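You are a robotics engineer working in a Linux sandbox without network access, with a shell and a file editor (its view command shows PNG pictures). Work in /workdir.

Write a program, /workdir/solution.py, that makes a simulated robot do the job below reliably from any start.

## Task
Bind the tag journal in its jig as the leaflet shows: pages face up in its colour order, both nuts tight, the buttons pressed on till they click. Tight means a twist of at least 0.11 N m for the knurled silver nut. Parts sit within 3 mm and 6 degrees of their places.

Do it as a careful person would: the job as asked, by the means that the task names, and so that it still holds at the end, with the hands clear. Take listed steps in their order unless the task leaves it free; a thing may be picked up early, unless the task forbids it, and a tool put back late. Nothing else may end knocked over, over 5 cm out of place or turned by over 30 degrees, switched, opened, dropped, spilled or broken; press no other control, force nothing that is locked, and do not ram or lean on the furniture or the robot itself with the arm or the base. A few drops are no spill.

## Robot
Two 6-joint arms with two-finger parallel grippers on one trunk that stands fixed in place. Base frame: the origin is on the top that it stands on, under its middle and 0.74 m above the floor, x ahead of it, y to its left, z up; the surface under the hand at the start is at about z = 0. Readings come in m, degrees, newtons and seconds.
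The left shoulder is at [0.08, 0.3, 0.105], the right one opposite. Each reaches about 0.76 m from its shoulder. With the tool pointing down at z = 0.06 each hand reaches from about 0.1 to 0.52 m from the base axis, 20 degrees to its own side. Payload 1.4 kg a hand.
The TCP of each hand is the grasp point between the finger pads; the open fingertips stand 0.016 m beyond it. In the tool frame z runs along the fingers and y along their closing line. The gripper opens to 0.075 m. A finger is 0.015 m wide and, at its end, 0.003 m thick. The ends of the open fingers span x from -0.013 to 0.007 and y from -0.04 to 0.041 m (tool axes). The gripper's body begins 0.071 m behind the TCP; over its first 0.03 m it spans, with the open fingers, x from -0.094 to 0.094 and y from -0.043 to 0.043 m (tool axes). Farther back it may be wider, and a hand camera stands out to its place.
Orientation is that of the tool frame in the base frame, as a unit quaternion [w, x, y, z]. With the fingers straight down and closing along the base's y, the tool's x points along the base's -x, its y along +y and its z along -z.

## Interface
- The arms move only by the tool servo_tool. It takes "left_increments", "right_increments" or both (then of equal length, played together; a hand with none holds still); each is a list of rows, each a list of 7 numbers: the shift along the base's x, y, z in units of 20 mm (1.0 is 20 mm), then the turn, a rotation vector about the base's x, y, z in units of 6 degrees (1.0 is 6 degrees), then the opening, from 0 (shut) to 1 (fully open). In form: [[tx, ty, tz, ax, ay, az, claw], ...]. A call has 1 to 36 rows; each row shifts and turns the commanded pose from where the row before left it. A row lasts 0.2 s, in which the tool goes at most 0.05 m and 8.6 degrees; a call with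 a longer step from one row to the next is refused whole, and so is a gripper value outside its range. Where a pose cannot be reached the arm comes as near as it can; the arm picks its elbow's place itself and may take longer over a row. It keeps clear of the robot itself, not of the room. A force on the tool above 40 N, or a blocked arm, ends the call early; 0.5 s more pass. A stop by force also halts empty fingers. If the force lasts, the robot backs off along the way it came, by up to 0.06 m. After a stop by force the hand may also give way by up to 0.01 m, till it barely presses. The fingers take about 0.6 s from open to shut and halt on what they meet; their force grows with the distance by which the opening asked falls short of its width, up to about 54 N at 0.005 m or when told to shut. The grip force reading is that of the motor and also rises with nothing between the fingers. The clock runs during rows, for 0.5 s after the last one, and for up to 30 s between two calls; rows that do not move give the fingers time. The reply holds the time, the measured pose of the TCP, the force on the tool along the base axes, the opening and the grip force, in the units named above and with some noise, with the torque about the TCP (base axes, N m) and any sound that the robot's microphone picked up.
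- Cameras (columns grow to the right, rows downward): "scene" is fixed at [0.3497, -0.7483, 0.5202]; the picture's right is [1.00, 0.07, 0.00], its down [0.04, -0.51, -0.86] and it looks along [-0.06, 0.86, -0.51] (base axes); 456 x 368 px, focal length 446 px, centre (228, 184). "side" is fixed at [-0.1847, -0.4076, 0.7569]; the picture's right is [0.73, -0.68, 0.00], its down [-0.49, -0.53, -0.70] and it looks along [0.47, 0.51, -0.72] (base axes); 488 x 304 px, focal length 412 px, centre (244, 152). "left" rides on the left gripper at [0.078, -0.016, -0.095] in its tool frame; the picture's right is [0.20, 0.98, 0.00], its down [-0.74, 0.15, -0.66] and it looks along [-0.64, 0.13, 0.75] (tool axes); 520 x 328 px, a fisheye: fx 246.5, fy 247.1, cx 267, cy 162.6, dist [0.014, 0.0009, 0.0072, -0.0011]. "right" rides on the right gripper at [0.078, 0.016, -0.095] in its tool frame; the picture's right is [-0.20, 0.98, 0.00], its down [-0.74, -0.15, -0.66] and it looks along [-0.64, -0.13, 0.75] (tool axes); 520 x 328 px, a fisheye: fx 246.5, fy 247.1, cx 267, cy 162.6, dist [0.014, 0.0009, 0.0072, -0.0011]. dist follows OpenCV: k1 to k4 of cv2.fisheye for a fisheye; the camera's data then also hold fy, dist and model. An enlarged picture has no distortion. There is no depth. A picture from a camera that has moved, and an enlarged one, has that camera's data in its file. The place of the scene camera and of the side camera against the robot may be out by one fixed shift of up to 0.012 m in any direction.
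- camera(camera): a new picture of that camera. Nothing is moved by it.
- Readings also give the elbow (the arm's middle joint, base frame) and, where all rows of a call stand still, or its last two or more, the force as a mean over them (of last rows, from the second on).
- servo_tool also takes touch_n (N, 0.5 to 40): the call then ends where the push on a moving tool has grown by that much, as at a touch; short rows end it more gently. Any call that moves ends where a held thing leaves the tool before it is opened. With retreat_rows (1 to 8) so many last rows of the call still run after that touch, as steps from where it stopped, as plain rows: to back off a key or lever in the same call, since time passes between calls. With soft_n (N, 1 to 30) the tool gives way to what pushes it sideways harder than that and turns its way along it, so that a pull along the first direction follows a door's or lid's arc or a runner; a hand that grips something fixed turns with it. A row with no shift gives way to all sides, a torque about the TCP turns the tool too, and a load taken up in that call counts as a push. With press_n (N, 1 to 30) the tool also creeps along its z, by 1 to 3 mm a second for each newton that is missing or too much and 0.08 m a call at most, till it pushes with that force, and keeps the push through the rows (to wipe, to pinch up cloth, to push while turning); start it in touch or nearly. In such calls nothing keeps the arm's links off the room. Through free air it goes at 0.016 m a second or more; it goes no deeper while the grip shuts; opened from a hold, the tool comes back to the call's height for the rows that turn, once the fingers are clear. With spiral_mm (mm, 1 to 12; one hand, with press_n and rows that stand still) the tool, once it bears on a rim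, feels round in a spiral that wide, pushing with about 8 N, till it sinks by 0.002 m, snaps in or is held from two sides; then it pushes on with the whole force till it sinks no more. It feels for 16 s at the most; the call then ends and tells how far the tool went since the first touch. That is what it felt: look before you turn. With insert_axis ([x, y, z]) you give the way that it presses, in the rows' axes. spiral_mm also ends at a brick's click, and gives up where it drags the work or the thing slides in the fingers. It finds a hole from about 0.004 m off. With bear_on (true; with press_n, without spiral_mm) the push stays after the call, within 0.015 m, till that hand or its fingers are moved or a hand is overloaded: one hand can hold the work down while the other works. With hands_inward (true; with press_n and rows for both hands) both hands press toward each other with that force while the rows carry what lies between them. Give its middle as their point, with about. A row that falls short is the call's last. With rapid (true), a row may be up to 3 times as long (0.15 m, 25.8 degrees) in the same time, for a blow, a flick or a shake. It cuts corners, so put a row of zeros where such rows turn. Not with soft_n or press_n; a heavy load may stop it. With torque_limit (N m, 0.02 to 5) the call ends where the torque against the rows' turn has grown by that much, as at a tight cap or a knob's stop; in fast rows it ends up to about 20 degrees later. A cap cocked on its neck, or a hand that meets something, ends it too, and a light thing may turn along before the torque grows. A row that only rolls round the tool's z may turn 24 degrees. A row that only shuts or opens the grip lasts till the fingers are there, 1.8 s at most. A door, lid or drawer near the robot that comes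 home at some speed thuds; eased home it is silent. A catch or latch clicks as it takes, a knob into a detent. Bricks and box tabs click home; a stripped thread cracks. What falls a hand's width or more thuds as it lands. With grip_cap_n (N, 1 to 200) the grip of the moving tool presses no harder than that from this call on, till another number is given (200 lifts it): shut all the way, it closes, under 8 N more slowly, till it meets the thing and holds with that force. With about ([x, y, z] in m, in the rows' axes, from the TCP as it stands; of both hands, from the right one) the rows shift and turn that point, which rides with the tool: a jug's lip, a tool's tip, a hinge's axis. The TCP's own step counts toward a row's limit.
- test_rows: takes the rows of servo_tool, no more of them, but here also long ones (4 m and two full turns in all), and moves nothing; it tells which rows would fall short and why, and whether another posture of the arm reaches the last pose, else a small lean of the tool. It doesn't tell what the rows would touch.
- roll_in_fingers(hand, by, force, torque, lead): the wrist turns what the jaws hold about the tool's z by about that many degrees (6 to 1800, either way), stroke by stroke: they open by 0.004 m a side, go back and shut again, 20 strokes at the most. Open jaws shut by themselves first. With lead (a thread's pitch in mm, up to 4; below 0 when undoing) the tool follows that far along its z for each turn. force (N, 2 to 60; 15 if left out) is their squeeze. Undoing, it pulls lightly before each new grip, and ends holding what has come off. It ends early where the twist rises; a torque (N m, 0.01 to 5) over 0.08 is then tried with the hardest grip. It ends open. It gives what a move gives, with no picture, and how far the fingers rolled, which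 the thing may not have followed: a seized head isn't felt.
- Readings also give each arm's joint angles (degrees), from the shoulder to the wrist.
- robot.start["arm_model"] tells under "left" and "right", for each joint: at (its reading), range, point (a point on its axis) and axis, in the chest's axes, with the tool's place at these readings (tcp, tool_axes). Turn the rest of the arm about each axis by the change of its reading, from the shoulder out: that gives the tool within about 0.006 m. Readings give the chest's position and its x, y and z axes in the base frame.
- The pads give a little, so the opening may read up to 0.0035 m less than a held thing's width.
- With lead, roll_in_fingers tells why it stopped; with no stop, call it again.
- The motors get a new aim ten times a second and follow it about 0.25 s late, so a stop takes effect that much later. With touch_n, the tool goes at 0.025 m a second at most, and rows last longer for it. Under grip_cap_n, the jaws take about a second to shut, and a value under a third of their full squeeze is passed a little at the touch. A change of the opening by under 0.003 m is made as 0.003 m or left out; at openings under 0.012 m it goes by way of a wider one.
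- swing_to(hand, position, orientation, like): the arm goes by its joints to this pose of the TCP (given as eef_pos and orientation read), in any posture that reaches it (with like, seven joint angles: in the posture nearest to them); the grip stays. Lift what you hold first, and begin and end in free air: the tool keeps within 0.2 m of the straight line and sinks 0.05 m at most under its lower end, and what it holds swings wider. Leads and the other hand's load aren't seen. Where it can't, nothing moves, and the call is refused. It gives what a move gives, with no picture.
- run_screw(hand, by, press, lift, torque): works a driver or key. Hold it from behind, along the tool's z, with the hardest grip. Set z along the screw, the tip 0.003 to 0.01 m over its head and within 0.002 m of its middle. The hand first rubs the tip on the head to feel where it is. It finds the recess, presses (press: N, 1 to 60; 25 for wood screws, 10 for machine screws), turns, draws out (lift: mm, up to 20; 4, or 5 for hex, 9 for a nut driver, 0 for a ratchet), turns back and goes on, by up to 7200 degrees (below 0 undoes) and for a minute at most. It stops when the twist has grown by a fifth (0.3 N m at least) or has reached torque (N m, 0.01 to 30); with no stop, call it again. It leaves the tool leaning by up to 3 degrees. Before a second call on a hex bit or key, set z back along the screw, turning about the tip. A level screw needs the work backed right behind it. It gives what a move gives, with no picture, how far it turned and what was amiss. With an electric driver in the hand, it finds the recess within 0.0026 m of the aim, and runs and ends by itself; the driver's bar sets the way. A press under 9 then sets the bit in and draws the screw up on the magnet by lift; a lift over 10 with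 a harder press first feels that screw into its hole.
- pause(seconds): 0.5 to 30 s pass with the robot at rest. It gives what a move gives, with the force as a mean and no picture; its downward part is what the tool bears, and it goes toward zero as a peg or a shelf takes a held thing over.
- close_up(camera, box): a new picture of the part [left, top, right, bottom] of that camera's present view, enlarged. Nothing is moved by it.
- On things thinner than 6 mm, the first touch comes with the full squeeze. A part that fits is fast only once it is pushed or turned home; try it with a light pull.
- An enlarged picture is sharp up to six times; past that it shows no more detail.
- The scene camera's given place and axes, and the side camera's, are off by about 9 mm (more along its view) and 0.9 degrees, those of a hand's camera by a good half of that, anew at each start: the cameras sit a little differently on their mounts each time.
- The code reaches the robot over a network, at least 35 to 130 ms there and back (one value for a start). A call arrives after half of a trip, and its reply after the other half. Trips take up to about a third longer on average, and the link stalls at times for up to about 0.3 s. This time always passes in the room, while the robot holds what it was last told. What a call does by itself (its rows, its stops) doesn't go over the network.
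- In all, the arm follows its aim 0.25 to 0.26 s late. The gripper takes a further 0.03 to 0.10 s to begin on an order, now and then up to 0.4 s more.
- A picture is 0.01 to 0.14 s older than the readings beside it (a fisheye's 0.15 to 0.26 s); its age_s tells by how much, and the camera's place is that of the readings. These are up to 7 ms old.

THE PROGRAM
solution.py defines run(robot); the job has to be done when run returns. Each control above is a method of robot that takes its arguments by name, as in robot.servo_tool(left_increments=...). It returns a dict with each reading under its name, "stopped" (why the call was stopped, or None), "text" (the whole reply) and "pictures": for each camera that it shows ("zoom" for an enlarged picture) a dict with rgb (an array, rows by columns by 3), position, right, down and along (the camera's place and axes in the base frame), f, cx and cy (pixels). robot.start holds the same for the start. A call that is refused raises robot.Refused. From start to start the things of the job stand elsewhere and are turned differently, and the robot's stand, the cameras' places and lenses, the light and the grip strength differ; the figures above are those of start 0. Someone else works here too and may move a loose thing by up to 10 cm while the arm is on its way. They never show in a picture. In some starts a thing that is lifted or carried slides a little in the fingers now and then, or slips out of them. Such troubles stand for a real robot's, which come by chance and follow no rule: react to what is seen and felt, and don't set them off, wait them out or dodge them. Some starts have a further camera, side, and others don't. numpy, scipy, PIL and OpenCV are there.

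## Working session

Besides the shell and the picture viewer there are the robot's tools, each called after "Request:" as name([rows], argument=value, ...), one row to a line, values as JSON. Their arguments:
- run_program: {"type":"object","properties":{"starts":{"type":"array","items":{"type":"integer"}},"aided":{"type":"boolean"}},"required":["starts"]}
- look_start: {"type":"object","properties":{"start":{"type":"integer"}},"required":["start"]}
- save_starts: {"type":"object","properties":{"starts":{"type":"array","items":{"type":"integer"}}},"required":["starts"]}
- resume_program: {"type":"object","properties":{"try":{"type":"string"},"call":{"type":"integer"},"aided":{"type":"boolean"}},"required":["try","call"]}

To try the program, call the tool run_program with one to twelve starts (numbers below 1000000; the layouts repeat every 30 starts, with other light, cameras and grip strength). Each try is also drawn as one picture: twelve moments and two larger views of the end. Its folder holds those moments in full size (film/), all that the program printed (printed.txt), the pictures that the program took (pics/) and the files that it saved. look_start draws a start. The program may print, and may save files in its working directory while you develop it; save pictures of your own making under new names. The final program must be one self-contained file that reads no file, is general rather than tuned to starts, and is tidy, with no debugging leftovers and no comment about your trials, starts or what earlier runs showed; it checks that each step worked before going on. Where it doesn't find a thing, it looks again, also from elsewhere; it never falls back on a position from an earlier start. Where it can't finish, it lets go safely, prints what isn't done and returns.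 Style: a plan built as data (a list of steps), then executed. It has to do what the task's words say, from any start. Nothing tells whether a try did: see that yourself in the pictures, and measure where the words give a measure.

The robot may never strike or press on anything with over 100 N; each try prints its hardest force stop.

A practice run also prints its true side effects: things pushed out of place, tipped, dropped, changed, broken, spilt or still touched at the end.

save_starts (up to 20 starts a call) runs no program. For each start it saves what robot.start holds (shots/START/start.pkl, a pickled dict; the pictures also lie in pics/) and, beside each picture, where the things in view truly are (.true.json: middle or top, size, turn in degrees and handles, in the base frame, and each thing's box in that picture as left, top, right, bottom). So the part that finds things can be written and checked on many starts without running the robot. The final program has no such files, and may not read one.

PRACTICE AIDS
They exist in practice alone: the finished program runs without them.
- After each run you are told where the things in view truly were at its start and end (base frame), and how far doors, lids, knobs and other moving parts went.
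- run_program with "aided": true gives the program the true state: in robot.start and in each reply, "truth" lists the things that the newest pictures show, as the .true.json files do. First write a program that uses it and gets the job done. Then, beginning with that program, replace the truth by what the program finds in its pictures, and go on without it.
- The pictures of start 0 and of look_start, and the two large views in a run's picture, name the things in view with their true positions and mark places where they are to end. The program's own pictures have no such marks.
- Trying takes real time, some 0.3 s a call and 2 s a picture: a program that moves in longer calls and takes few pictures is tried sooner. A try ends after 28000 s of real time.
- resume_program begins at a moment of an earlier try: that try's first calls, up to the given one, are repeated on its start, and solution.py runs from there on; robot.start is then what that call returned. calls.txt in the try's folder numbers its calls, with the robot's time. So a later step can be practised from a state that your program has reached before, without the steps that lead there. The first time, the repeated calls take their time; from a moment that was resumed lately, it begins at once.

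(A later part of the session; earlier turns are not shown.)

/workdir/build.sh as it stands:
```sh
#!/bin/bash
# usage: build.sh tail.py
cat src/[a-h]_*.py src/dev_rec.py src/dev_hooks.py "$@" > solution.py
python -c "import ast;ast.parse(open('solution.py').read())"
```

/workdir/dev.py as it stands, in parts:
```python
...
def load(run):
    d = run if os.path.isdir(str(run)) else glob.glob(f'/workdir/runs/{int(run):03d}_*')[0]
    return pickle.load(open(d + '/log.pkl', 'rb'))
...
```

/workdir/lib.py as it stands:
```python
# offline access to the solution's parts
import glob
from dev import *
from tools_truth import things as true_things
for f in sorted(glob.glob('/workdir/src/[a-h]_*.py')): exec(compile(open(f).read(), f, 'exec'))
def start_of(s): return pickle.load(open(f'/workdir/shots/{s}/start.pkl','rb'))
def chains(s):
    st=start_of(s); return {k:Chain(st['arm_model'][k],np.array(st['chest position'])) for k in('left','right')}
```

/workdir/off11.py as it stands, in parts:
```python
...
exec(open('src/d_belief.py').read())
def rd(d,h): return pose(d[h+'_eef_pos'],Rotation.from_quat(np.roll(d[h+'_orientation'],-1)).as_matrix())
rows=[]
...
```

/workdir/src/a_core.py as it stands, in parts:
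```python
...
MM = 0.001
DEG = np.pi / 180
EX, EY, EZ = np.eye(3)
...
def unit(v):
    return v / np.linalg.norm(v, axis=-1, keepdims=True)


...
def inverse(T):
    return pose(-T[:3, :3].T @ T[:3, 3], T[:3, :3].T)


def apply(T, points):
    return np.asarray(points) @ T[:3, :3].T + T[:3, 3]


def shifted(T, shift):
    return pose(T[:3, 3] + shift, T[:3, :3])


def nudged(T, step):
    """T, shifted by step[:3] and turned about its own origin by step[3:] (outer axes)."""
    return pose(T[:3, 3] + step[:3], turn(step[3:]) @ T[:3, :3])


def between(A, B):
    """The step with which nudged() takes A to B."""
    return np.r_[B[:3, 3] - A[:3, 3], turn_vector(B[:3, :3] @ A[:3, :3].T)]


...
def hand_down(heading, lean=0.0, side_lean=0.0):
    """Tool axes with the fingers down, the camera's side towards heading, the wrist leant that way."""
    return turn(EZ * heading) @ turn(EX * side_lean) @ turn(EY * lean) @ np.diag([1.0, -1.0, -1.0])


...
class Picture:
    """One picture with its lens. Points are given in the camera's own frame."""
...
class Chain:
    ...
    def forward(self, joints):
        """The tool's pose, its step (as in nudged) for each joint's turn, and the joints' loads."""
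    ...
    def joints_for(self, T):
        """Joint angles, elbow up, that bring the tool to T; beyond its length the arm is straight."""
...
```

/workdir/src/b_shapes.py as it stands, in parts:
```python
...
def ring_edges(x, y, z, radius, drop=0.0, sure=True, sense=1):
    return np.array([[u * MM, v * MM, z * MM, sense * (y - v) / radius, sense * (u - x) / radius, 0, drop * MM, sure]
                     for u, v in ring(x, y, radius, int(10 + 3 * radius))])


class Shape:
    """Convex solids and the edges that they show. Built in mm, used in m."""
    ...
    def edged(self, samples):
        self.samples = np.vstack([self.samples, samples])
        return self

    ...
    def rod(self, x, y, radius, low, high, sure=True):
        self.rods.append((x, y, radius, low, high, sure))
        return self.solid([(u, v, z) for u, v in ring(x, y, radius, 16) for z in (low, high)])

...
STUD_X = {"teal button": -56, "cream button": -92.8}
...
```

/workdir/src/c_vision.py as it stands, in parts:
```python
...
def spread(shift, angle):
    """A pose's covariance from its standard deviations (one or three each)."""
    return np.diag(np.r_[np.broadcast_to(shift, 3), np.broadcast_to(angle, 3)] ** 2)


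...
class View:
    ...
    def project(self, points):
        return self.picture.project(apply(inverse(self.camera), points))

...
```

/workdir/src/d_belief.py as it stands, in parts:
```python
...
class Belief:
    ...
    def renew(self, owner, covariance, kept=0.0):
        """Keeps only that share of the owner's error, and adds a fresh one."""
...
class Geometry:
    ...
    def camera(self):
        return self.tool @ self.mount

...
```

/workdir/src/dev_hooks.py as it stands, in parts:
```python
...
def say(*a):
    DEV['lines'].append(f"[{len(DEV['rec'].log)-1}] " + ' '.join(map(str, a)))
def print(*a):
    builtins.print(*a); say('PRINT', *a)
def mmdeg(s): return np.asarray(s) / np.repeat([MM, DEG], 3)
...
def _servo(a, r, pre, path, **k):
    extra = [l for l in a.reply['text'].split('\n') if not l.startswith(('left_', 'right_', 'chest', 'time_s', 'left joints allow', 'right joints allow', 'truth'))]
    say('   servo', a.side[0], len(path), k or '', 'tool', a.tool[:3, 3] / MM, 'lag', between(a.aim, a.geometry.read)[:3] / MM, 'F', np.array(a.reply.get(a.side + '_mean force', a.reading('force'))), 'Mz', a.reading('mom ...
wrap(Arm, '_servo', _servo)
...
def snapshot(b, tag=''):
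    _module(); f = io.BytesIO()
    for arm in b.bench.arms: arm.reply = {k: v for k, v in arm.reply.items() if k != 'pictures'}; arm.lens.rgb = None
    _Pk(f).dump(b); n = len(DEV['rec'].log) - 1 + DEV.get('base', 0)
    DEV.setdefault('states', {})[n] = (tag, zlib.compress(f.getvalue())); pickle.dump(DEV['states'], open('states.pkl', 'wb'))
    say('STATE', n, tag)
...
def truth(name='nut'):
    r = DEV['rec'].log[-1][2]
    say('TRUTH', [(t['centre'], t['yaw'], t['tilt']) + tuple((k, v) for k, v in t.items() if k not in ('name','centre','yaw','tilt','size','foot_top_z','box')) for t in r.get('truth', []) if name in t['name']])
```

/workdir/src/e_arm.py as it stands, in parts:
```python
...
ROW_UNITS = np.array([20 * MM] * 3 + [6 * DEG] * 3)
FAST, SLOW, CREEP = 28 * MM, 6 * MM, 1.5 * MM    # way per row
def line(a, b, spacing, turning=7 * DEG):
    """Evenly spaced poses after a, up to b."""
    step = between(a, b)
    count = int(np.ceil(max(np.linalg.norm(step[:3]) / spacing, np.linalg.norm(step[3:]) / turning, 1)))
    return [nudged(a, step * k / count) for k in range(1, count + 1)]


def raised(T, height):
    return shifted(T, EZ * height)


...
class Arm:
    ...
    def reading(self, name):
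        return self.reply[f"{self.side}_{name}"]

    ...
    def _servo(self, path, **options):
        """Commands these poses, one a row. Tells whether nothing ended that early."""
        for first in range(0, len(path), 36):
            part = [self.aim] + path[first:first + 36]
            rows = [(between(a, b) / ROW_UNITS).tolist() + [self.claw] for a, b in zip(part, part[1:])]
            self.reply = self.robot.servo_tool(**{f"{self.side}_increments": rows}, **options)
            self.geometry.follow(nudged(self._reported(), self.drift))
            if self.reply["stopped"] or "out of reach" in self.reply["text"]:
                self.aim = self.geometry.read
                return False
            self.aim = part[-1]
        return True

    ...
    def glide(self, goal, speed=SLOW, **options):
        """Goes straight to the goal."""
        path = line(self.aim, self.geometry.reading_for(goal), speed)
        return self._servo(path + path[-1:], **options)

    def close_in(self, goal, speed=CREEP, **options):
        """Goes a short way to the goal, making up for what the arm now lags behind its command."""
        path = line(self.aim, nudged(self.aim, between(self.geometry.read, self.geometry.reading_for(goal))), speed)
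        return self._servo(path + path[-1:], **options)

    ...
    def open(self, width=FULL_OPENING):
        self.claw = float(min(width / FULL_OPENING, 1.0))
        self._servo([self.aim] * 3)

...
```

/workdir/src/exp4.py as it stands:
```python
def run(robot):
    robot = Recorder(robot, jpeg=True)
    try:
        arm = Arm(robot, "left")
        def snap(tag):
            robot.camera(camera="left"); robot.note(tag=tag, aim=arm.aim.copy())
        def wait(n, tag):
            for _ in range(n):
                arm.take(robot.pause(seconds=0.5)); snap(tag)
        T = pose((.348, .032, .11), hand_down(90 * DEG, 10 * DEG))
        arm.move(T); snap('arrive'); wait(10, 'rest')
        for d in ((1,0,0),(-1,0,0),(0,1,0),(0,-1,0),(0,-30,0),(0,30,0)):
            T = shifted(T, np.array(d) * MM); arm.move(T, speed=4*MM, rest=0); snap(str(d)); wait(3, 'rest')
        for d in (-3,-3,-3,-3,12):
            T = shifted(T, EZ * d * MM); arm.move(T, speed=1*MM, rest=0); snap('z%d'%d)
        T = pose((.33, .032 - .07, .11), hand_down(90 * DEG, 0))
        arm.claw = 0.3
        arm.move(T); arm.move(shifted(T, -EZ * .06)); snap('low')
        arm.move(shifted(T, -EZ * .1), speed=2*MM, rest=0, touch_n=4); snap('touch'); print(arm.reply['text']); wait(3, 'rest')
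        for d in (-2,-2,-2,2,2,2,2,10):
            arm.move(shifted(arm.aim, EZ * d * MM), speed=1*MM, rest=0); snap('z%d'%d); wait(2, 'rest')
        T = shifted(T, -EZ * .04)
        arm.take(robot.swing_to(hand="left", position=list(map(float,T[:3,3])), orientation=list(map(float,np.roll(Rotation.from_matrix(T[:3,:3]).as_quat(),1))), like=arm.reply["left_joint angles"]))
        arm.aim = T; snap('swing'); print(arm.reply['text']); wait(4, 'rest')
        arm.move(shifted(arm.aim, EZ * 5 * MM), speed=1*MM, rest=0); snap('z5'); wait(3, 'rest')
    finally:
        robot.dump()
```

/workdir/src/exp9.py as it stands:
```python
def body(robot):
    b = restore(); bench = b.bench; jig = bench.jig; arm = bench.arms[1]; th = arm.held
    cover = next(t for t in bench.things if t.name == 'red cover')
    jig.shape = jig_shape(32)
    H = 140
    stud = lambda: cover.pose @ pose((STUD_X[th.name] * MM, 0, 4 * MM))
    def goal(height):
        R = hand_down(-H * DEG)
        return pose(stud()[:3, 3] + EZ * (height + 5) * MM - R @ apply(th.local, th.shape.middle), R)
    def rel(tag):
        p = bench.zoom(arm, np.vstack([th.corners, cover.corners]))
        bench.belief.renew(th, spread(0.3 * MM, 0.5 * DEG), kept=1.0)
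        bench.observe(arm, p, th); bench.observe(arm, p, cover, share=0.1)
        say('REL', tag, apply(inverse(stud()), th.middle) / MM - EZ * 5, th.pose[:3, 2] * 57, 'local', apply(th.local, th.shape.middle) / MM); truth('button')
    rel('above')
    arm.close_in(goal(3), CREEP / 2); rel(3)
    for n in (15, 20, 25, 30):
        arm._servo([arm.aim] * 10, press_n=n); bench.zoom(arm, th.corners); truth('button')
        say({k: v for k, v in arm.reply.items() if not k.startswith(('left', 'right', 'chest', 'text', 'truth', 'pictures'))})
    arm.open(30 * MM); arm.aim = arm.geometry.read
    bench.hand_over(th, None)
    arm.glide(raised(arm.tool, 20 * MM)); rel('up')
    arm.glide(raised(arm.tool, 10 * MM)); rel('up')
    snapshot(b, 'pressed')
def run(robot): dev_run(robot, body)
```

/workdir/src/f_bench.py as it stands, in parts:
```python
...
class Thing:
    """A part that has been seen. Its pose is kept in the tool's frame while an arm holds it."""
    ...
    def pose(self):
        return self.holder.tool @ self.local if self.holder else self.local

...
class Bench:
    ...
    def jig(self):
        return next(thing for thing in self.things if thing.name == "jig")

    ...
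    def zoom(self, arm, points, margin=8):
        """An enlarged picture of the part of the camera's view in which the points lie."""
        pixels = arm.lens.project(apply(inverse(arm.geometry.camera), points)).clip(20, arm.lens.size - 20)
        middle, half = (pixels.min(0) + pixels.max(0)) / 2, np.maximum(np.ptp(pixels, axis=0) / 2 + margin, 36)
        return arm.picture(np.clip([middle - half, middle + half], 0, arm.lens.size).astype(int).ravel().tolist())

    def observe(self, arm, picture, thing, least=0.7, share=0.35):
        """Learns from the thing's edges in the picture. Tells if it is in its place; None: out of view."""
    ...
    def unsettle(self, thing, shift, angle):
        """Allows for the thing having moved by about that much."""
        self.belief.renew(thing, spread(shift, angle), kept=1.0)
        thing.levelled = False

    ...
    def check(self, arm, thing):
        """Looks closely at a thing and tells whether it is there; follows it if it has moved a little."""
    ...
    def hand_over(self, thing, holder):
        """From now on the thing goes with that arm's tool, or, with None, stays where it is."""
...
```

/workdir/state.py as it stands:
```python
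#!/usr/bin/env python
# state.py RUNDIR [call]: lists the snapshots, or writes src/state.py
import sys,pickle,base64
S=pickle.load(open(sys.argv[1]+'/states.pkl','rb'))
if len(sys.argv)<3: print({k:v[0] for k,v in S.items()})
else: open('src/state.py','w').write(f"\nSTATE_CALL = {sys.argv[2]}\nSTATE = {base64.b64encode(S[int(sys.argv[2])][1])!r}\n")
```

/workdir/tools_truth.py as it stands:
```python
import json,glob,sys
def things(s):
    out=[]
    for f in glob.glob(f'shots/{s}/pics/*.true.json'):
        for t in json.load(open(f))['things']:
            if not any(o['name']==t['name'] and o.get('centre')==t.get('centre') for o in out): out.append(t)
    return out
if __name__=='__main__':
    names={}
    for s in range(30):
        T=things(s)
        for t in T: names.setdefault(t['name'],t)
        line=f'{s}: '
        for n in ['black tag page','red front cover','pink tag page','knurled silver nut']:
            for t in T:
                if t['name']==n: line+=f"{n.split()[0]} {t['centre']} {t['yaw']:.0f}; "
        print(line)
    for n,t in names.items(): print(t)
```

```bash
cd /workdir
cat > off20.py <<'E'
from lib import *
C=chains(0)
def rep(r,s): return pose(r[s+'_eef_pos'],Rotation.from_quat(np.roll(r[s+'_orientation'],-1)).as_matrix())
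def series(run,s):
    L=load(run); aim=rep(L[0][2],s); out=[]
    for i,(n,k,r) in enumerate(L):
        if n=='servo_tool' and s+'_increments' in k:
            for row in k[s+'_increments']: aim=nudged(aim,np.array(row[:6])*ROW_UNITS)
            q=np.array(r[s+'_joint angles'])[C[s].used]*DEG
            T,J,_=C[s].forward(q)
            w=np.r_[r.get(s+'_mean force',r[s+'_force']),r[s+'_moment']]
            out.append((i,C[s].joints_for(rep(r,s))-C[s].joints_for(aim),J.T@w,q-C[s].joints_for(aim),w))
    return out
for i,dq,tau,dq2,w in series(17,'right'):
    if i>=16: print(i,dq2/DEG,tau,w)
for s in('left','right'):
    S=series(12,s); dq=np.diff([x[3] for x in S],axis=0)/DEG; t=np.diff([x[2] for x in S],axis=0)
    print(s,[(round(np.polyfit(t[:,j],dq[:,j],1)[0],3),round(np.corrcoef(t[:,j],dq[:,j])[0,1],2)) for j in range(6)])
    print(np.std([x[2] for x in S],axis=0),np.std(dq,axis=0)/1.41)
E
python off20.py
```

```text
16 [-0.1  -0.09  0.05  0.18 -0.16 -0.62] [-0.03 -0.51 -0.66 -0.35 -0.    0.02] [ 1.47  1.33  1.47 -0.05  0.04 -0.01]
18 [-0.12  0.54 -0.98  0.97 -0.32 -0.69] [-0.27 -0.26 -0.66 -0.53  0.08 -0.07] [ 2.4   1.2   0.7  -0.01  0.06  0.04]
20 [-0.21  0.8  -0.84  0.69 -0.49 -0.49] [-0.1  -0.67 -1.99 -1.75 -0.02 -0.05] [5.8  5.   1.3  0.02 0.05 0.05]
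22 [-0.29  0.87 -0.77  0.72 -0.59 -0.3 ] [-0.01 -0.75 -2.1  -1.81 -0.07  0.05] [ 5.7   5.5   1.5   0.    0.03 -0.03]
24 [ 0.02  0.24 -0.22  0.32  0.08 -0.28] [-0.13 -1.4  -1.99 -1.22  0.02 -0.02] [ 4.26  3.57  3.16  0.02 -0.03  0.02]
26 [ 0.02  0.06 -0.62  0.7   0.08 -0.28] [-0.02 -2.57 -2.34 -0.76 -0.09  0.04] [ 3.02  2.88  6.37  0.04 -0.02 -0.02]
28 [-0.09 -0.13 -0.58  0.86  0.08 -0.29] [-0.04 -4.43 -3.85 -1.1  -0.08  0.04] [ 4.57  4.26 11.03  0.04 -0.09 -0.01]
30 [ 0.01 -0.12 -1.04  1.31  0.08 -0.29] [-0.05 -4.04 -3.06 -0.49 -0.01  0.02] [ 2.7   2.42 10.25  0.   -0.11  0.  ]
32 [ 0.   -0.12 -1.29  1.75  0.08 -0.3 ] [ 0.11 -5.49 -4.17 -0.69 -0.1  -0.  ] [ 3.46  3.56 13.86  0.04 -0.15  0.04]
34 [-0.1  -0.52 -1.13  1.7  -0.02 -0.3 ] [ 0.14 -6.65 -4.69 -0.4  -0.17  0.04] [ 2.87  3.19 17.04  0.05 -0.13  0.01]
36 [-0.01 -0.63 -1.07  2.15 -0.02 -0.31] [ 0.08 -6.92 -4.55 -0.09 -0.13 -0.04] [ 1.96  1.91 17.67  0.14 -0.21  0.07]
left [(np.float64(0.078), np.float64(0.19)), (np.float64(0.119), np.float64(0.41)), (np.float64(0.052), np.float64(0.16)), (np.float64(-0.017), np.float64(-0.05)), (np.float64(0.439), np.float64(0.24)), (np.float64(-0.234), np.float64(-0.12))]
[0.24 1.11 1.27 0.88 0.1  0.11] [0.09 0.3  0.38 0.3  0.17 0.19]
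right [(np.float64(0.081), np.float64(0.11)), (np.float64(-0.048), np.float64(-0.17)), (np.float64(0.032), np.float64(0.15)), (np.float64(-0.082), np.float64(-0.37)), (np.float64(0.032), np.float64(0.02)), (np.float64(-0.257), np.float64(-0.17))]
[0.19 0.79 1.4  1.12 0.09 0.14] [0.13 0.22 0.32 0.26 0.15 0.21]
```

```bash
cd /workdir && python - <<'E'
s=open('/workdir/src/exp9.py').read()
i=s.index("    rel('above')"); j=s.index("def run(")
s=s[:i]+'''    arm.close_in(goal(2), CREEP / 2)
    arm.open(28 * MM); bench.hand_over(th, None); th.fitted = True; bench.unsettle(th, 0.7 * MM, 4 * DEG)
    arm.glide(raised(arm.tool, 18 * MM)); arm.open(6 * MM)
    def top(h): return pose(th.middle + EZ * (5 + 16 + h) * MM - hand_down(-H * DEG) @ (1.1 * MM, 0, 0), hand_down(-H * DEG))
    bench.check(arm, th); truth('button')
    arm.close_in(top(2)); arm.close_in(top(1))
    T0 = top(0)
    for k in range(12):
        err = between(arm.tool, T0); err[2] = -2 * MM
        path = line(arm.aim, nudged(arm.aim, err * (.7, .7, 1, .5, .5, .5)), CREEP / 2)
        arm._servo(path + path[-1:] * 2); say('ERR', mmdeg(between(T0, arm.tool))); bench.zoom(arm, th.corners); truth('teal b')
        say({k: v for k, v in arm.reply.items() if not k.startswith(('left', 'right', 'chest', 'text', 'truth', 'pictures', 'time'))})
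        if arm.reading('mean force')[2] > 32 or arm.reply['stopped']: break
    arm.glide(top(15)); bench.check(arm, th); rel('up')
    snapshot(b, 'pressed')
'''+s[j:]
open('/workdir/src/exp9.py','w').write(s)
E
./build.sh src/state.py src/exp9.py
```

```text
(no output)
```

Request:
resume_program(try="017_start0", call=720, aided=true)

```text
start 0: the program ran to its end; ended at 1174 s after 34 calls; force stops 0; side effects: none; picture: runs/019_start0/film.png
truly, at the start (base frame, m): black tag page middle [0.243, 0.295, 0.02], turned -90.0 degrees; brown spacer strip middle [0.233, 0.18, 0.019], turned -90.0 degrees; pink tag page middle [0.338, -0.195, 0.02], turned -90.0 degrees; brown spacer strip middle [0.233, 0.124, 0.019], turned -90.0 degrees; cream tag page middle [0.433, 0.145, 0.02], turned -90.0 degrees; brown spacer strip middle [0.233, 0.068, 0.019], turned -90.0 degrees; teal tag page middle [0.338, 0.295, 0.02], turned -90.0 degrees; brown spacer strip middle [0.233, 0.012, 0.019], turned -90.0 degrees; yellow tag page middle [0.338, 0.145, 0.02], turned -90.0 degrees; brown spacer strip middle [0.233, -0.044, 0.019], turned -90.0 degrees; purple tag page middle [0.433, 0.295, 0.02], turned -90.0 degrees; brown spacer strip middle [0.233, -0.1, 0.019], turned -90.0 degrees; red front cover middle [0.433, -0.195, 0.022], turned -90.0 degrees; brass binding bar middle [0.233, -0.18, 0.019], turned -90.0 degrees; knurled silver nut middle [0.11, 0.001, 0.006], turned 85.0 degrees; knurled silver nut middle [0.065, -0.1, 0.006], turned 15.0 degrees
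truly, at the end (base frame, m): black tag page middle [0.348, -0.02, 0.016], turned -91.0 degrees; pink tag page middle [0.348, -0.02, 0.021], turned -90.0 degrees; brown spacer strip middle [0.349, 0.034, 0.022], turned -90.0 degrees; cream tag page middle [0.348, -0.019, 0.027], turned -90.0 degrees; brown spacer strip middle [0.349, 0.034, 0.027], turned -91.0 degrees; teal tag page middle [0.348, -0.019, 0.032], turned -91.0 degrees; brown spacer strip middle [0.348, 0.033, 0.033], turned -90.0 degrees; yellow tag page middle [0.347, -0.02, 0.037], turned -91.0 degrees; brown spacer strip middle [0.349, 0.033, 0.038], turned -90.0 degrees; purple tag page middle [0.348, -0.02, 0.043], turned -91.0 degrees; red front cover middle [0.346, -0.019, 0.05], turned -93.0 degrees; brass binding bar middle [0.348, 0.034, 0.05], turned -93.0 degrees; knurled silver nut middle [0.33, 0.034, 0.057], turned 51.0 degrees; knurled silver nut middle [0.065, -0.1, 0.006], turned 15.0 degrees; large cream button middle [0.335, -0.298, 0.014], turned -41.0 degrees; small teal button middle [0.352, -0.031, 0.055], turned -168.0 degrees
```

```bash
cd /workdir && grep -v -E "TRUTH \[\]|\{'stopped': None\}" runs/019_start0/trace.txt | cut -c1-250
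```

```text
[1]    servo r 10  tool [345.2 -23.1  71.8] lag [-0.4  0.7 -0.9] F [6.0 5.4 3.5] Mz -0.01 op 16.5 53.9
[2]    servo r 3  tool [345.2 -23.2  70.2] lag [-0.4  0.6 -2.5] F [4.9 3.9 1.6] Mz -0.02 op 27.5 0.0
[3]    servo r 4  tool [346.0 -23.0  86.9] lag [ 0.8  0.3 -1.3] F [-4.9 -4.7 -2.5] Mz 0.0 op 27.5 0.1
[4]    servo r 3  tool [346.0 -22.9  87.0] lag [ 0.8  0.4 -1.2] F [-1.7 -1.5 -0.6] Mz 0.02 op 5.0 0.0
[5]    obs r teal button False q0.32 sh0.62 chi0 [-0.5 -1.5 -0.9  4.5 -2.7 -2.4] at [347.0 -21.7  52.0] 
[5]    obs r teal button False q0.39 sh0.54 chi0 [ 1.2 -1.9  0.3 12.1  4.5  2.5] at [347.0 -21.7  52.0] 
[5]    obs r teal button True q0.88 sh0.59 chi8 [ 0.2  0.1  0.0 25.1 19.4 -4.2] at [347.2 -21.7  51.9] 
[5] TRUTH [([0.335, -0.298, 0.014], -41.0, 0), ([0.348, -0.025, 0.058], -165.0, 32)]
[6]    servo r 7  tool [347.6 -23.2  80.8] lag [-0.9  0.5  0.4] F [-4.3 -2.4  1.4] Mz -0.04 op 5.1 1.0
[7]    servo r 4  tool [348.1 -22.5  79.6] lag [-2.4  1.0  1.8] F [-5.5 -4.7  0.5] Mz -0.06 op 5.2 1.1
[8]    servo r 6  tool [348.6 -23.2  78.4] lag [-2.9  0.7  2.6] F [3.7 4.2 7.7] Mz -0.02 op 5.2 0.9
[8] ERR [-0.9 -0.2  1.2  0.0  0.3 -0.1]
[9] TRUTH [([0.35, -0.027, 0.057], -166.0, 25)]
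[10]    servo r 5  tool [348.6 -25.0  77.8] lag [-3.6 -1.3  4.0] F [ 2.2  2.2 10.7] Mz -0.03 op 5.2 0.4
[10] ERR [-0.9 -1.9  0.5 -0.1  0.1  0.2]
[11] TRUTH [([0.351, -0.028, 0.057], -166.0, 21)]
[12]    servo r 6  tool [349.2 -24.9  77.0] lag [-3.6 -2.3  5.2] F [-0.6 -0.2  9.8] Mz -0.03 op 5.1 0.1
[12] ERR [-0.3 -1.8 -0.2 -0.5  0.2  0.3]
[13] TRUTH [([0.352, -0.029, 0.057], -167.0, 18)]
[14]    servo r 6  tool [349.6 -24.1  74.3] lag [-3.5 -2.9  4.5] F [0.8 0.7 9.5] Mz 0.02 op 5.0 0.0
[14] ERR [ 0.0 -1.0 -2.9 -0.4  0.2  0.2]
[15] TRUTH [([0.353, -0.031, 0.055], -168.0, 2)]
[16]    servo r 5  tool [349.2 -23.6  74.0] lag [-3.9 -2.8  6.3] F [ 3.9  3.0 12.9] Mz 0.02 op 5.0 0.1
[16] ERR [-0.4 -0.5 -3.2 -0.3  0.0  0.2]
[17] TRUTH [([0.353, -0.031, 0.055], -168.0, 2)]
[18]    servo r 5  tool [349.1 -23.5  73.8] lag [-4.2 -3.2  8.0] F [-3.3 -2.7 12.6] Mz 0.05 op 5.0 0.0
[18] ERR [-0.5 -0.4 -3.5 -0.3 -0.0  0.3]
[19] TRUTH [([0.353, -0.031, 0.055], -168.0, 2)]
[20]    servo r 5  tool [349.7 -24.5  72.8] lag [-3.8 -4.5  8.9] F [-1.5 -1.3 17.2] Mz 0.11 op 5.0 0.0
[20] ERR [ 0.2 -1.4 -4.5  0.1 -0.4  0.1]
[21] TRUTH [([0.353, -0.031, 0.055], -168.0, 2)]
[22]    servo r 6  tool [348.6 -24.0  72.5] lag [-5.1 -5.0 10.7] F [-1.4 -1.7 19.0] Mz 0.09 op 5.0 0.1
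[22] ERR [-0.9 -0.9 -4.7 -0.1 -0.2  0.0]
[23] TRUTH [([0.353, -0.031, 0.055], -168.0, 2)]
[24]    servo r 5  tool [348.8 -23.7  72.3] lag [-5.2 -5.4 12.5] F [-1.3 -1.1 22.4] Mz 0.08 op 5.0 0.0
[24] ERR [-0.7 -0.7 -5.0 -0.1 -0.1  0.0]
[25] TRUTH [([0.353, -0.031, 0.055], -168.0, 2)]
[26]    servo r 5  tool [348.9 -24.8  71.3] lag [-5.7 -6.8 13.5] F [ 0.3  0.7 24.9] Mz 0.1 op 5.0 0.0
[26] ERR [-0.7 -1.7 -5.9 -0.4  0.3 -0.2]
[27] TRUTH [([0.352, -0.031, 0.055], -168.0, 2)]
[28]    servo r 6  tool [347.7 -24.5  71.0] lag [-7.7 -8.0 15.2] F [-1.0 -0.9 25.9] Mz 0.07 op 5.0 0.0
[28] ERR [-1.9 -1.5 -6.3 -0.5  0.4 -0.0]
[29] TRUTH [([0.352, -0.031, 0.055], -168.0, 2)]
[30]    servo r 6  tool [347.4 -24.8  69.6] lag [-9.3 -9.1 15.8] F [ 0.7  1.1 29.2] Mz 0.06 op 5.0 0.0
[30] ERR [-2.2 -1.8 -7.6 -0.3  0.2 -0.1]
[31] TRUTH [([0.352, -0.031, 0.055], -168.0, 2)]
[32]    servo r 8  tool [349.9 -23.6  88.4] lag [ 0.4 -0.4 -3.8] F [ 0.9  0.1 -2.6] Mz 0.01 op 5.0 0.2
[33]    obs r teal button False q0.24 sh0.84 chi8 [ 0.4 -2.4  0.2 -0.1 -0.2  0.1] at [347.2 -21.7  51.9] 
[33]    obs r teal button False q0.27 sh1.00 chi8 [-1.5 -4.8 -2.0  6.4 -4.6 -6.7] at [347.2 -21.7  51.9] 
[33]    obs r teal button False q0.23 sh1.00 chi8 [ -0.1  -4.2  -4.3   2.4  -8.2 -10.3] at [347.2 -21.7  51.9] 
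[34]    obs r teal button False q0.23 sh1.00 chi8 [ -0.6  -4.4  -2.4   3.0 -14.2  -5.6] at [347.2 -21.7  51.9] 
[34]    obs r red cover True q0.77 sh0.75 chi9 [-0.3  0.4  0.2 -1.4  0.2 -2.7] at [347.2  34.1  45.7] 
[34] REL up [-2.0 -4.1  0.1] [ 16.9 -24.3  48.7] local [348.8 -23.8  56.2]
[34] TRUTH [([0.335, -0.298, 0.014], -41.0, 0), ([0.352, -0.031, 0.055], -168.0, 2)]
[34] STATE 754 pressed
[34] cpu 1
```

```bash
cd /workdir
python - <<'E'
s=open('/workdir/src/exp9.py').read()
i=s.index("    arm.close_in(goal(2), CREEP / 2)"); j=s.index("def run(")
s=s[:i]+'''    arm.glide(shifted(goal(12), hand_down(-H * DEG)[:, 0] * -14 * MM))
    bench.zoom(arm, apply(stud(), [[0, 0, 3 * MM]]))
    bench.zoom(arm, apply(stud(), [[-37 * MM, 0, 3 * MM]]))
    arm.glide(goal(50))
    p = np.array([0.27, -0.62, 0.40]); z = unit(np.array([0.3497, -0.7483, 0.5202]) - p); y = unit(np.cross(z, EZ)); x = np.cross(y, z)
    q = np.roll(Rotation.from_matrix(np.column_stack([-x, -y, z])).as_quat(), 1)
    robot.swing_to(hand='right', position=p.tolist(), orientation=q.tolist())
    pc = Picture(robot.camera(camera='scene')['pictures']['scene'])
    c = pc.project(apply(inverse(pc.read), p + z * 0.018)).clip(70, pc.size - 70)
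    robot.close_up(camera='scene', box=np.r_[c - 70, c + 70].astype(int).tolist())
'''+s[j:]
open('/workdir/src/exp10.py','w').write(s)
E
./build.sh src/state.py src/exp10.py
```

```text
(no output)
```

Request:
resume_program(try="017_start0", call=720)

```text
start 0: the program ran to its end; ended at 1144 s after 5 calls; force stops 0; side effects: tags bead is still touched; picture: runs/020_start0/film.png
truly, at the start (base frame, m): black tag page middle [0.243, 0.295, 0.02], turned -90.0 degrees; brown spacer strip middle [0.233, 0.18, 0.019], turned -90.0 degrees; pink tag page middle [0.338, -0.195, 0.02], turned -90.0 degrees; brown spacer strip middle [0.233, 0.124, 0.019], turned -90.0 degrees; cream tag page middle [0.433, 0.145, 0.02], turned -90.0 degrees; brown spacer strip middle [0.233, 0.068, 0.019], turned -90.0 degrees; teal tag page middle [0.338, 0.295, 0.02], turned -90.0 degrees; brown spacer strip middle [0.233, 0.012, 0.019], turned -90.0 degrees; yellow tag page middle [0.338, 0.145, 0.02], turned -90.0 degrees; brown spacer strip middle [0.233, -0.044, 0.019], turned -90.0 degrees; purple tag page middle [0.433, 0.295, 0.02], turned -90.0 degrees; brown spacer strip middle [0.233, -0.1, 0.019], turned -90.0 degrees; red front cover middle [0.433, -0.195, 0.022], turned -90.0 degrees; brass binding bar middle [0.233, -0.18, 0.019], turned -90.0 degrees; knurled silver nut middle [0.11, 0.001, 0.006], turned 85.0 degrees; knurled silver nut middle [0.065, -0.1, 0.006], turned 15.0 degrees
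truly, at the end (base frame, m): black tag page middle [0.348, -0.019, 0.016], turned -91.0 degrees; pink tag page middle [0.348, -0.02, 0.021], turned -90.0 degrees; cream tag page middle [0.348, -0.019, 0.027], turned -90.0 degrees; teal tag page middle [0.348, -0.019, 0.032], turned -91.0 degrees; yellow tag page middle [0.347, -0.02, 0.037], turned -91.0 degrees; purple tag page middle [0.348, -0.02, 0.043], turned -91.0 degrees; red front cover middle [0.346, -0.019, 0.05], turned -93.0 degrees; brass binding bar middle [0.348, 0.034, 0.05], turned -93.0 degrees; knurled silver nut middle [0.33, 0.034, 0.057], turned 51.0 degrees; knurled silver nut middle [0.065, -0.1, 0.006], turned 15.0 degrees; large cream button middle [0.335, -0.298, 0.014], turned -41.0 degrees; small teal button middle [0.347, -0.024, 0.102], turned -165.0 degrees; back cover middle [0.348, -0.019, 0.036], turned -91.0 degrees; binding board middle [0.348, -0.02, 0.009], turned -90.0 degrees; leaflet middle [0.64, -0.028, 0.133], turned -88.0 degrees
Traceback (most recent call last):
  File "solution.py", line 1236, in dev_run
    try: body(rec)
         ~~~~^^^^^
  File "solution.py", line 1287, in body
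    robot.swing_to(hand='right', position=p.tolist(), orientation=q.tolist())
    ~~~~~~~~~~~~~~^^^^^^^^^^^^^^^^^^^^^^^^^^^^^^^^^^^^^^^^^^^^^^^^^^^^^^^^^^^
  File "solution.py", line 1181, in call
    r = f(**kw)
Refused: it found no way there; nothing moved
```

```bash
cd /workdir && cat runs/020_start0/printed.txt; ./show.py 020 1..10 -c 4 -raw
```

```text
Traceback (most recent call last):
  File "solution.py", line 1236, in dev_run
    try: body(rec)
         ~~~~^^^^^
  File "solution.py", line 1287, in body
    robot.swing_to(hand='right', position=p.tolist(), orientation=q.tolist())
    ~~~~~~~~~~~~~~^^^^^^^^^^^^^^^^^^^^^^^^^^^^^^^^^^^^^^^^^^^^^^^^^^^^^^^^^^^
  File "solution.py", line 1181, in call
    r = f(**kw)
Refused: it found no way there; nothing moved
```

View /workdir/pics/m.png

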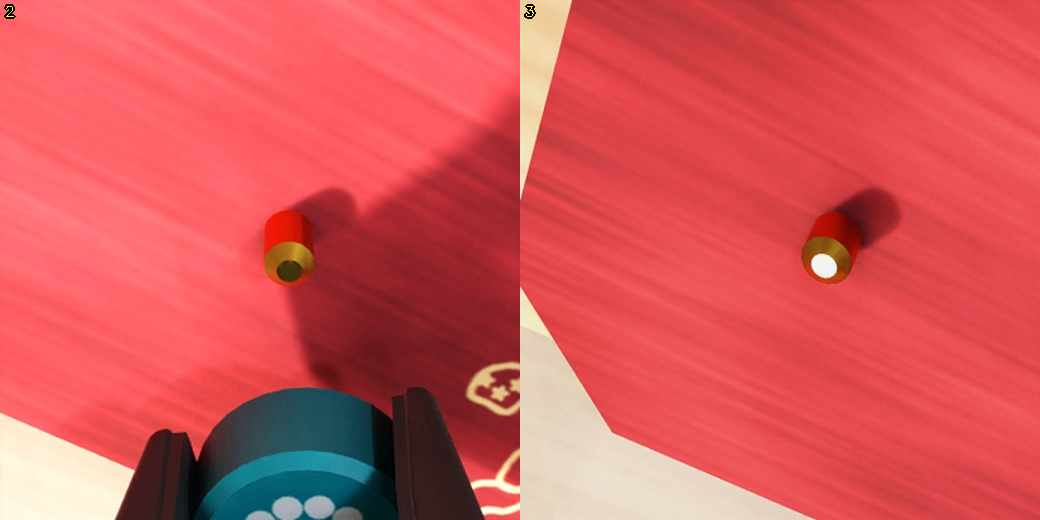

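```bash
cd /workdir
python - <<'E'
s=open('/workdir/src/exp9.py').read()
i=s.index("    stud = lambda"); j=s.index("def run(")
s=s[:i]+'''    shape = Shape(0).rod(0, 0, 2, 0, 4.8, sure=False).edged(ring_edges(0, 0, 0, 2, sure=False)).edged(ring_edges(0, 0, 4.8, 2)).edged(ring_edges(0, 0, 6, 1))
    st = Thing('stud', shape, jig.pose @ pose((STUD_X[th.name] * MM, 0, 36.8 * MM)))
    st.fitted = True
    bench.belief.renew(st, spread(np.array([1.5, 1.5, 0.3]) * MM, 0.3 * DEG))
    def goal(height, back=0):
        R = hand_down(-H * DEG)
        return pose(st.pose[:3, 3] + EZ * (height + 5) * MM - R @ (apply(th.local, th.shape.middle) + EX * back * MM), R)
    def rel(tag):
        p = bench.zoom(arm, np.vstack([th.corners, st.corners]))
        bench.belief.renew(th, spread(0.3 * MM, 0.5 * DEG), kept=1.0)
        bench.observe(arm, p, th); bench.observe(arm, p, st, share=0.5)
        say('REL', tag, (th.middle - st.pose[:3, 3]) / MM - EZ * 5, th.pose[:3, 2] * 57, 'local', apply(th.local, th.shape.middle) / MM); truth('teal b')
    arm.glide(goal(14, 12)); rel('back')
    arm.close_in(goal(10, 10)); rel('back')
    arm.close_in(goal(10)); rel(10)
    arm.close_in(goal(8), CREEP / 2); rel(8)
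    T0 = goal(0)
    for k in range(14):
        err = between(arm.tool, T0); err[2] = -2 * MM
        path = line(arm.aim, nudged(arm.aim, err * (.7, .7, 1, .5, .5, .5)), CREEP / 2)
        arm._servo(path + path[-1:] * 2); say('ERR', mmdeg(between(T0, arm.tool))); bench.zoom(arm, th.corners); truth('teal b')
        say({k: v for k, v in arm.reply.items() if not k.startswith(('left', 'right', 'chest', 'text', 'truth', 'pictures', 'time'))})
        if arm.reading('mean force')[2] > 30 or arm.reply['stopped']: break
'''+s[j:]
open('/workdir/src/exp9.py','w').write(s)
E
./build.sh src/state.py src/exp9.py
```

```text
(no output)
```

Request:
resume_program(try="017_start0", call=720, aided=true)

```text
start 0: the program ran to its end; ended at 1174 s after 36 calls; force stops 0; side effects: tags bead is still touched; picture: runs/021_start0/film.png
truly, at the start (base frame, m): black tag page middle [0.243, 0.295, 0.02], turned -90.0 degrees; brown spacer strip middle [0.233, 0.18, 0.019], turned -90.0 degrees; pink tag page middle [0.338, -0.195, 0.02], turned -90.0 degrees; brown spacer strip middle [0.233, 0.124, 0.019], turned -90.0 degrees; cream tag page middle [0.433, 0.145, 0.02], turned -90.0 degrees; brown spacer strip middle [0.233, 0.068, 0.019], turned -90.0 degrees; teal tag page middle [0.338, 0.295, 0.02], turned -90.0 degrees; brown spacer strip middle [0.233, 0.012, 0.019], turned -90.0 degrees; yellow tag page middle [0.338, 0.145, 0.02], turned -90.0 degrees; brown spacer strip middle [0.233, -0.044, 0.019], turned -90.0 degrees; purple tag page middle [0.433, 0.295, 0.02], turned -90.0 degrees; brown spacer strip middle [0.233, -0.1, 0.019], turned -90.0 degrees; red front cover middle [0.433, -0.195, 0.022], turned -90.0 degrees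; brass binding bar middle [0.233, -0.18, 0.019], turned -90.0 degrees; knurled silver nut middle [0.11, 0.001, 0.006], turned 85.0 degrees; knurled silver nut middle [0.065, -0.1, 0.006], turned 15.0 degrees
truly, at the end (base frame, m): black tag page middle [0.348, -0.019, 0.016], turned -91.0 degrees; pink tag page middle [0.348, -0.02, 0.021], turned -90.0 degrees; cream tag page middle [0.348, -0.019, 0.027], turned -90.0 degrees; teal tag page middle [0.348, -0.019, 0.032], turned -91.0 degrees; yellow tag page middle [0.348, -0.02, 0.037], turned -91.0 degrees; purple tag page middle [0.349, -0.02, 0.043], turned -90.0 degrees; red front cover middle [0.346, -0.019, 0.05], turned -92.0 degrees; brass binding bar middle [0.348, 0.034, 0.05], turned -92.0 degrees; knurled silver nut middle [0.331, 0.034, 0.057], turned 51.0 degrees; knurled silver nut middle [0.065, -0.1, 0.006], turned 15.0 degrees; large cream button middle [0.335, -0.298, 0.014], turned -41.0 degrees; small teal button middle [0.339, -0.027, 0.057], turned -164.0 degrees; back cover middle [0.348, -0.019, 0.036], turned -91.0 degrees; binding board middle [0.348, -0.02, 0.009], turned -90.0 degrees; leaflet middle [0.64, -0.028, 0.133], turned -88.0 degrees
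```

```bash
cd /workdir && grep -v -E "TRUTH \[\]|\{'stopped': None\}" runs/021_start0/trace.txt | cut -c1-200
```

```text
[1]    servo r 4  tool [354.6 -15.5  80.1] lag [-0.3  0.4 -1.6] F [-6.7 -5.5 -2.9] Mz -0.02 op 16.5 53.9
[2]    obs r teal button True q1.00 sh1.00 chi0 [ 0.0 -0.0 -0.0 -0.0 -0.1 -0.0] at [-2.3 -0.1 18.3] 
[2]    obs r stud True q1.00 sh1.00 chi1 [-2.9  1.0 -0.0 -0.0 -0.0  0.0] at [346.8 -22.0  49.5] 
[2] REL back [12.1  7.3 12.5] [-0.5 -0.2 57.0] local [-2.3 -0.0 13.3]
[2] TRUTH [([0.356, -0.015, 0.069], -164.0, 1)]
[3]    servo r 5  tool [352.5 -17.6  76.6] lag [-0.1  0.1 -2.5] F [6.2 4.6 1.1] Mz -0.02 op 16.5 53.8
[4]    obs r teal button True q1.00 sh1.00 chi0 [ 0.1 -0.0 -0.1 -0.1 -0.0 -0.0] at [-2.3 -0.1 18.3] 
[4]    obs r stud False q0.30 sh0.86 chi0 [-0.2  0.3 -0.1  0.0  0.0  0.0] at [346.8 -22.0  49.5] 
[4] REL back [7.1 5.8 8.8] [-0.2  0.5 57.0] local [-2.3 -0.1 13.3]
[4] TRUTH [([0.352, -0.017, 0.065], -164.0, 0)]
[5]    servo r 8  tool [345.7 -23.4  77.4] lag [ 0.2  0.0 -2.9] F [5.8 3.9 0.7] Mz -0.02 op 16.5 53.8
[6]    obs r teal button True q1.00 sh1.00 chi0 [-0.0  0.0  0.1 -0.1 -0.0 -0.0] at [-2.4 -0.1 18.3] 
[6]    obs r stud None
[6] REL 10 [ 0.6 -0.1  9.6] [-0.2  0.5 57.0] local [-2.3 -0.0 13.3]
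[6] TRUTH [([0.345, -0.023, 0.066], -164.0, 0)]
[7]    servo r 4  tool [345.2 -23.4  77.1] lag [ 0.5  0.0 -1.6] F [3.9 2.4 1.3] Mz 0.02 op 16.5 53.9
[8]    obs r teal button True q1.00 sh1.00 chi0 [-0.0 -0.0  0.0 -0.1 -0.0 -0.0] at [-2.3 -0.1 18.3] 
[8]    obs r stud None
[8] REL 8 [0.4 0.1 9.4] [-0.6  0.2 57.0] local [-2.3 -0.0 13.3]
[8] TRUTH [([0.345, -0.023, 0.066], -164.0, 1)]
[9]    servo r 5  tool [345.0 -22.8  74.8] lag [ 0.5  0.8 -1.9] F [5.9 4.5 1.3] Mz 0.03 op 16.5 53.7
[9] ERR [ 0.1  0.7  7.1  0.1 -0.1  0.2]
[10] TRUTH [([0.345, -0.023, 0.063], -164.0, 1)]
[11]    servo r 5  tool [344.2 -23.7  72.5] lag [-0.3  0.3 -2.2] F [5.3 4.6 1.5] Mz -0.01 op 16.5 54.1
[11] ERR [-0.8 -0.2  4.8  0.1 -0.1  0.1]
[12] TRUTH [([0.344, -0.023, 0.061], -164.0, 1)]
[13]    servo r 5  tool [344.7 -23.8  71.9] lag [-0.3  0.2 -0.8] F [5.0 4.4 3.4] Mz 0.02 op 16.5 53.7
[13] ERR [-0.3 -0.3  4.1  0.1 -0.2  0.2]
[14] TRUTH [([0.344, -0.023, 0.06], -164.0, 1)]
[15]    servo r 5  tool [344.6 -24.0  71.1] lag [-0.6 -0.4  0.4] F [4.7 4.0 7.0] Mz 0.03 op 16.5 54.6
[15] ERR [-0.4 -0.5  3.4  0.2 -0.3  0.0]
[16] TRUTH [([0.344, -0.023, 0.06], -164.0, 1)]
[17]    servo r 5  tool [344.4 -23.6  70.7] lag [-1.1 -0.3  2.0] F [-4.3 -4.4  3.7] Mz 0.03 op 16.5 53.9
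[17] ERR [-0.6 -0.1  3.0  0.0 -0.1  0.2]
[18] TRUTH [([0.344, -0.023, 0.06], -164.0, 1)]
[19]    servo r 5  tool [344.9 -24.2  70.3] lag [-1.2 -1.0  3.6] F [-4.7 -4.6  7.5] Mz 0.05 op 16.5 54.0
[19] ERR [-0.1 -0.8  2.6 -0.1  0.1 -0.1]
[20] TRUTH [([0.344, -0.023, 0.06], -164.0, 1)]
[21]    servo r 5  tool [344.7 -24.6  70.2] lag [-1.3 -1.9  5.5] F [ 0.1  0.4 13.1] Mz 0.02 op 16.5 54.0
[21] ERR [-0.3 -1.1  2.5 -0.1  0.1 -0.1]
[22] TRUTH [([0.344, -0.023, 0.06], -164.0, 1)]
[23]    servo r 5  tool [344.4 -24.3  69.9] lag [-1.8 -2.4  7.2] F [-2.5 -2.7 13.2] Mz 0.03 op 16.5 53.7
[23] ERR [-0.6 -0.9  2.2 -0.1  0.2 -0.1]
[24] TRUTH [([0.343, -0.023, 0.06], -164.0, 1)]
[25]    servo r 5  tool [344.0 -25.2  69.1] lag [-2.6 -3.9  8.4] F [ 0.2  0.5 17.9] Mz 0.05 op 16.5 54.4
[25] ERR [-1.0 -1.7  1.4 -0.4  0.4 -0.2]
[26] TRUTH [([0.343, -0.024, 0.06], -164.0, 3)]
[27]    servo r 6  tool [339.9 -26.8  66.3] lag [-7.3 -6.5  7.6] F [-3.0 -3.0 13.1] Mz 0.06 op 16.4 53.8
[27] ERR [-5.0 -3.4 -1.5 -1.0  0.9  0.1]
[28] TRUTH [([0.34, -0.027, 0.058], -165.0, 24)]
[29]    servo r 9  tool [340.3 -27.9  65.8] lag [-10.4 -10.3   9.1] F [ 1.9  1.5 17.7] Mz 0.03 op 16.5 54.2
[29] ERR [-4.7 -4.4 -2.0 -1.3  1.5 -0.0]
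[30] TRUTH [([0.34, -0.027, 0.058], -165.0, 24)]
[31]    servo r 9  tool [340.5 -27.8  65.0] lag [-13.6 -13.2  10.3] F [-3.8 -3.6 17.3] Mz 0.0 op 16.5 53.6
[31] ERR [-4.5 -4.4 -2.8 -1.2  1.4 -0.1]
[32] TRUTH [([0.339, -0.027, 0.058], -164.0, 23)]
[33]    servo r 9  tool [340.8 -28.1  64.9] lag [-16.5 -16.5  12.3] F [-4.8 -4.3 18.1] Mz 0.0 op 16.5 53.9
[33] ERR [-4.2 -4.6 -2.9 -1.4  1.6 -0.2]
[34] TRUTH [([0.339, -0.027, 0.057], -164.0, 23)]
[35]    servo r 9  tool [340.0 -27.8  64.1] lag [-20.2 -19.2  13.4] F [-0.3 -0.3 25.5] Mz 0.08 op 16.5 53.1
[35] ERR [-5.0 -4.3 -3.7 -1.1  1.1 -0.1]
[36] TRUTH [([0.339, -0.027, 0.057], -164.0, 22)]
[36] cpu 1
```

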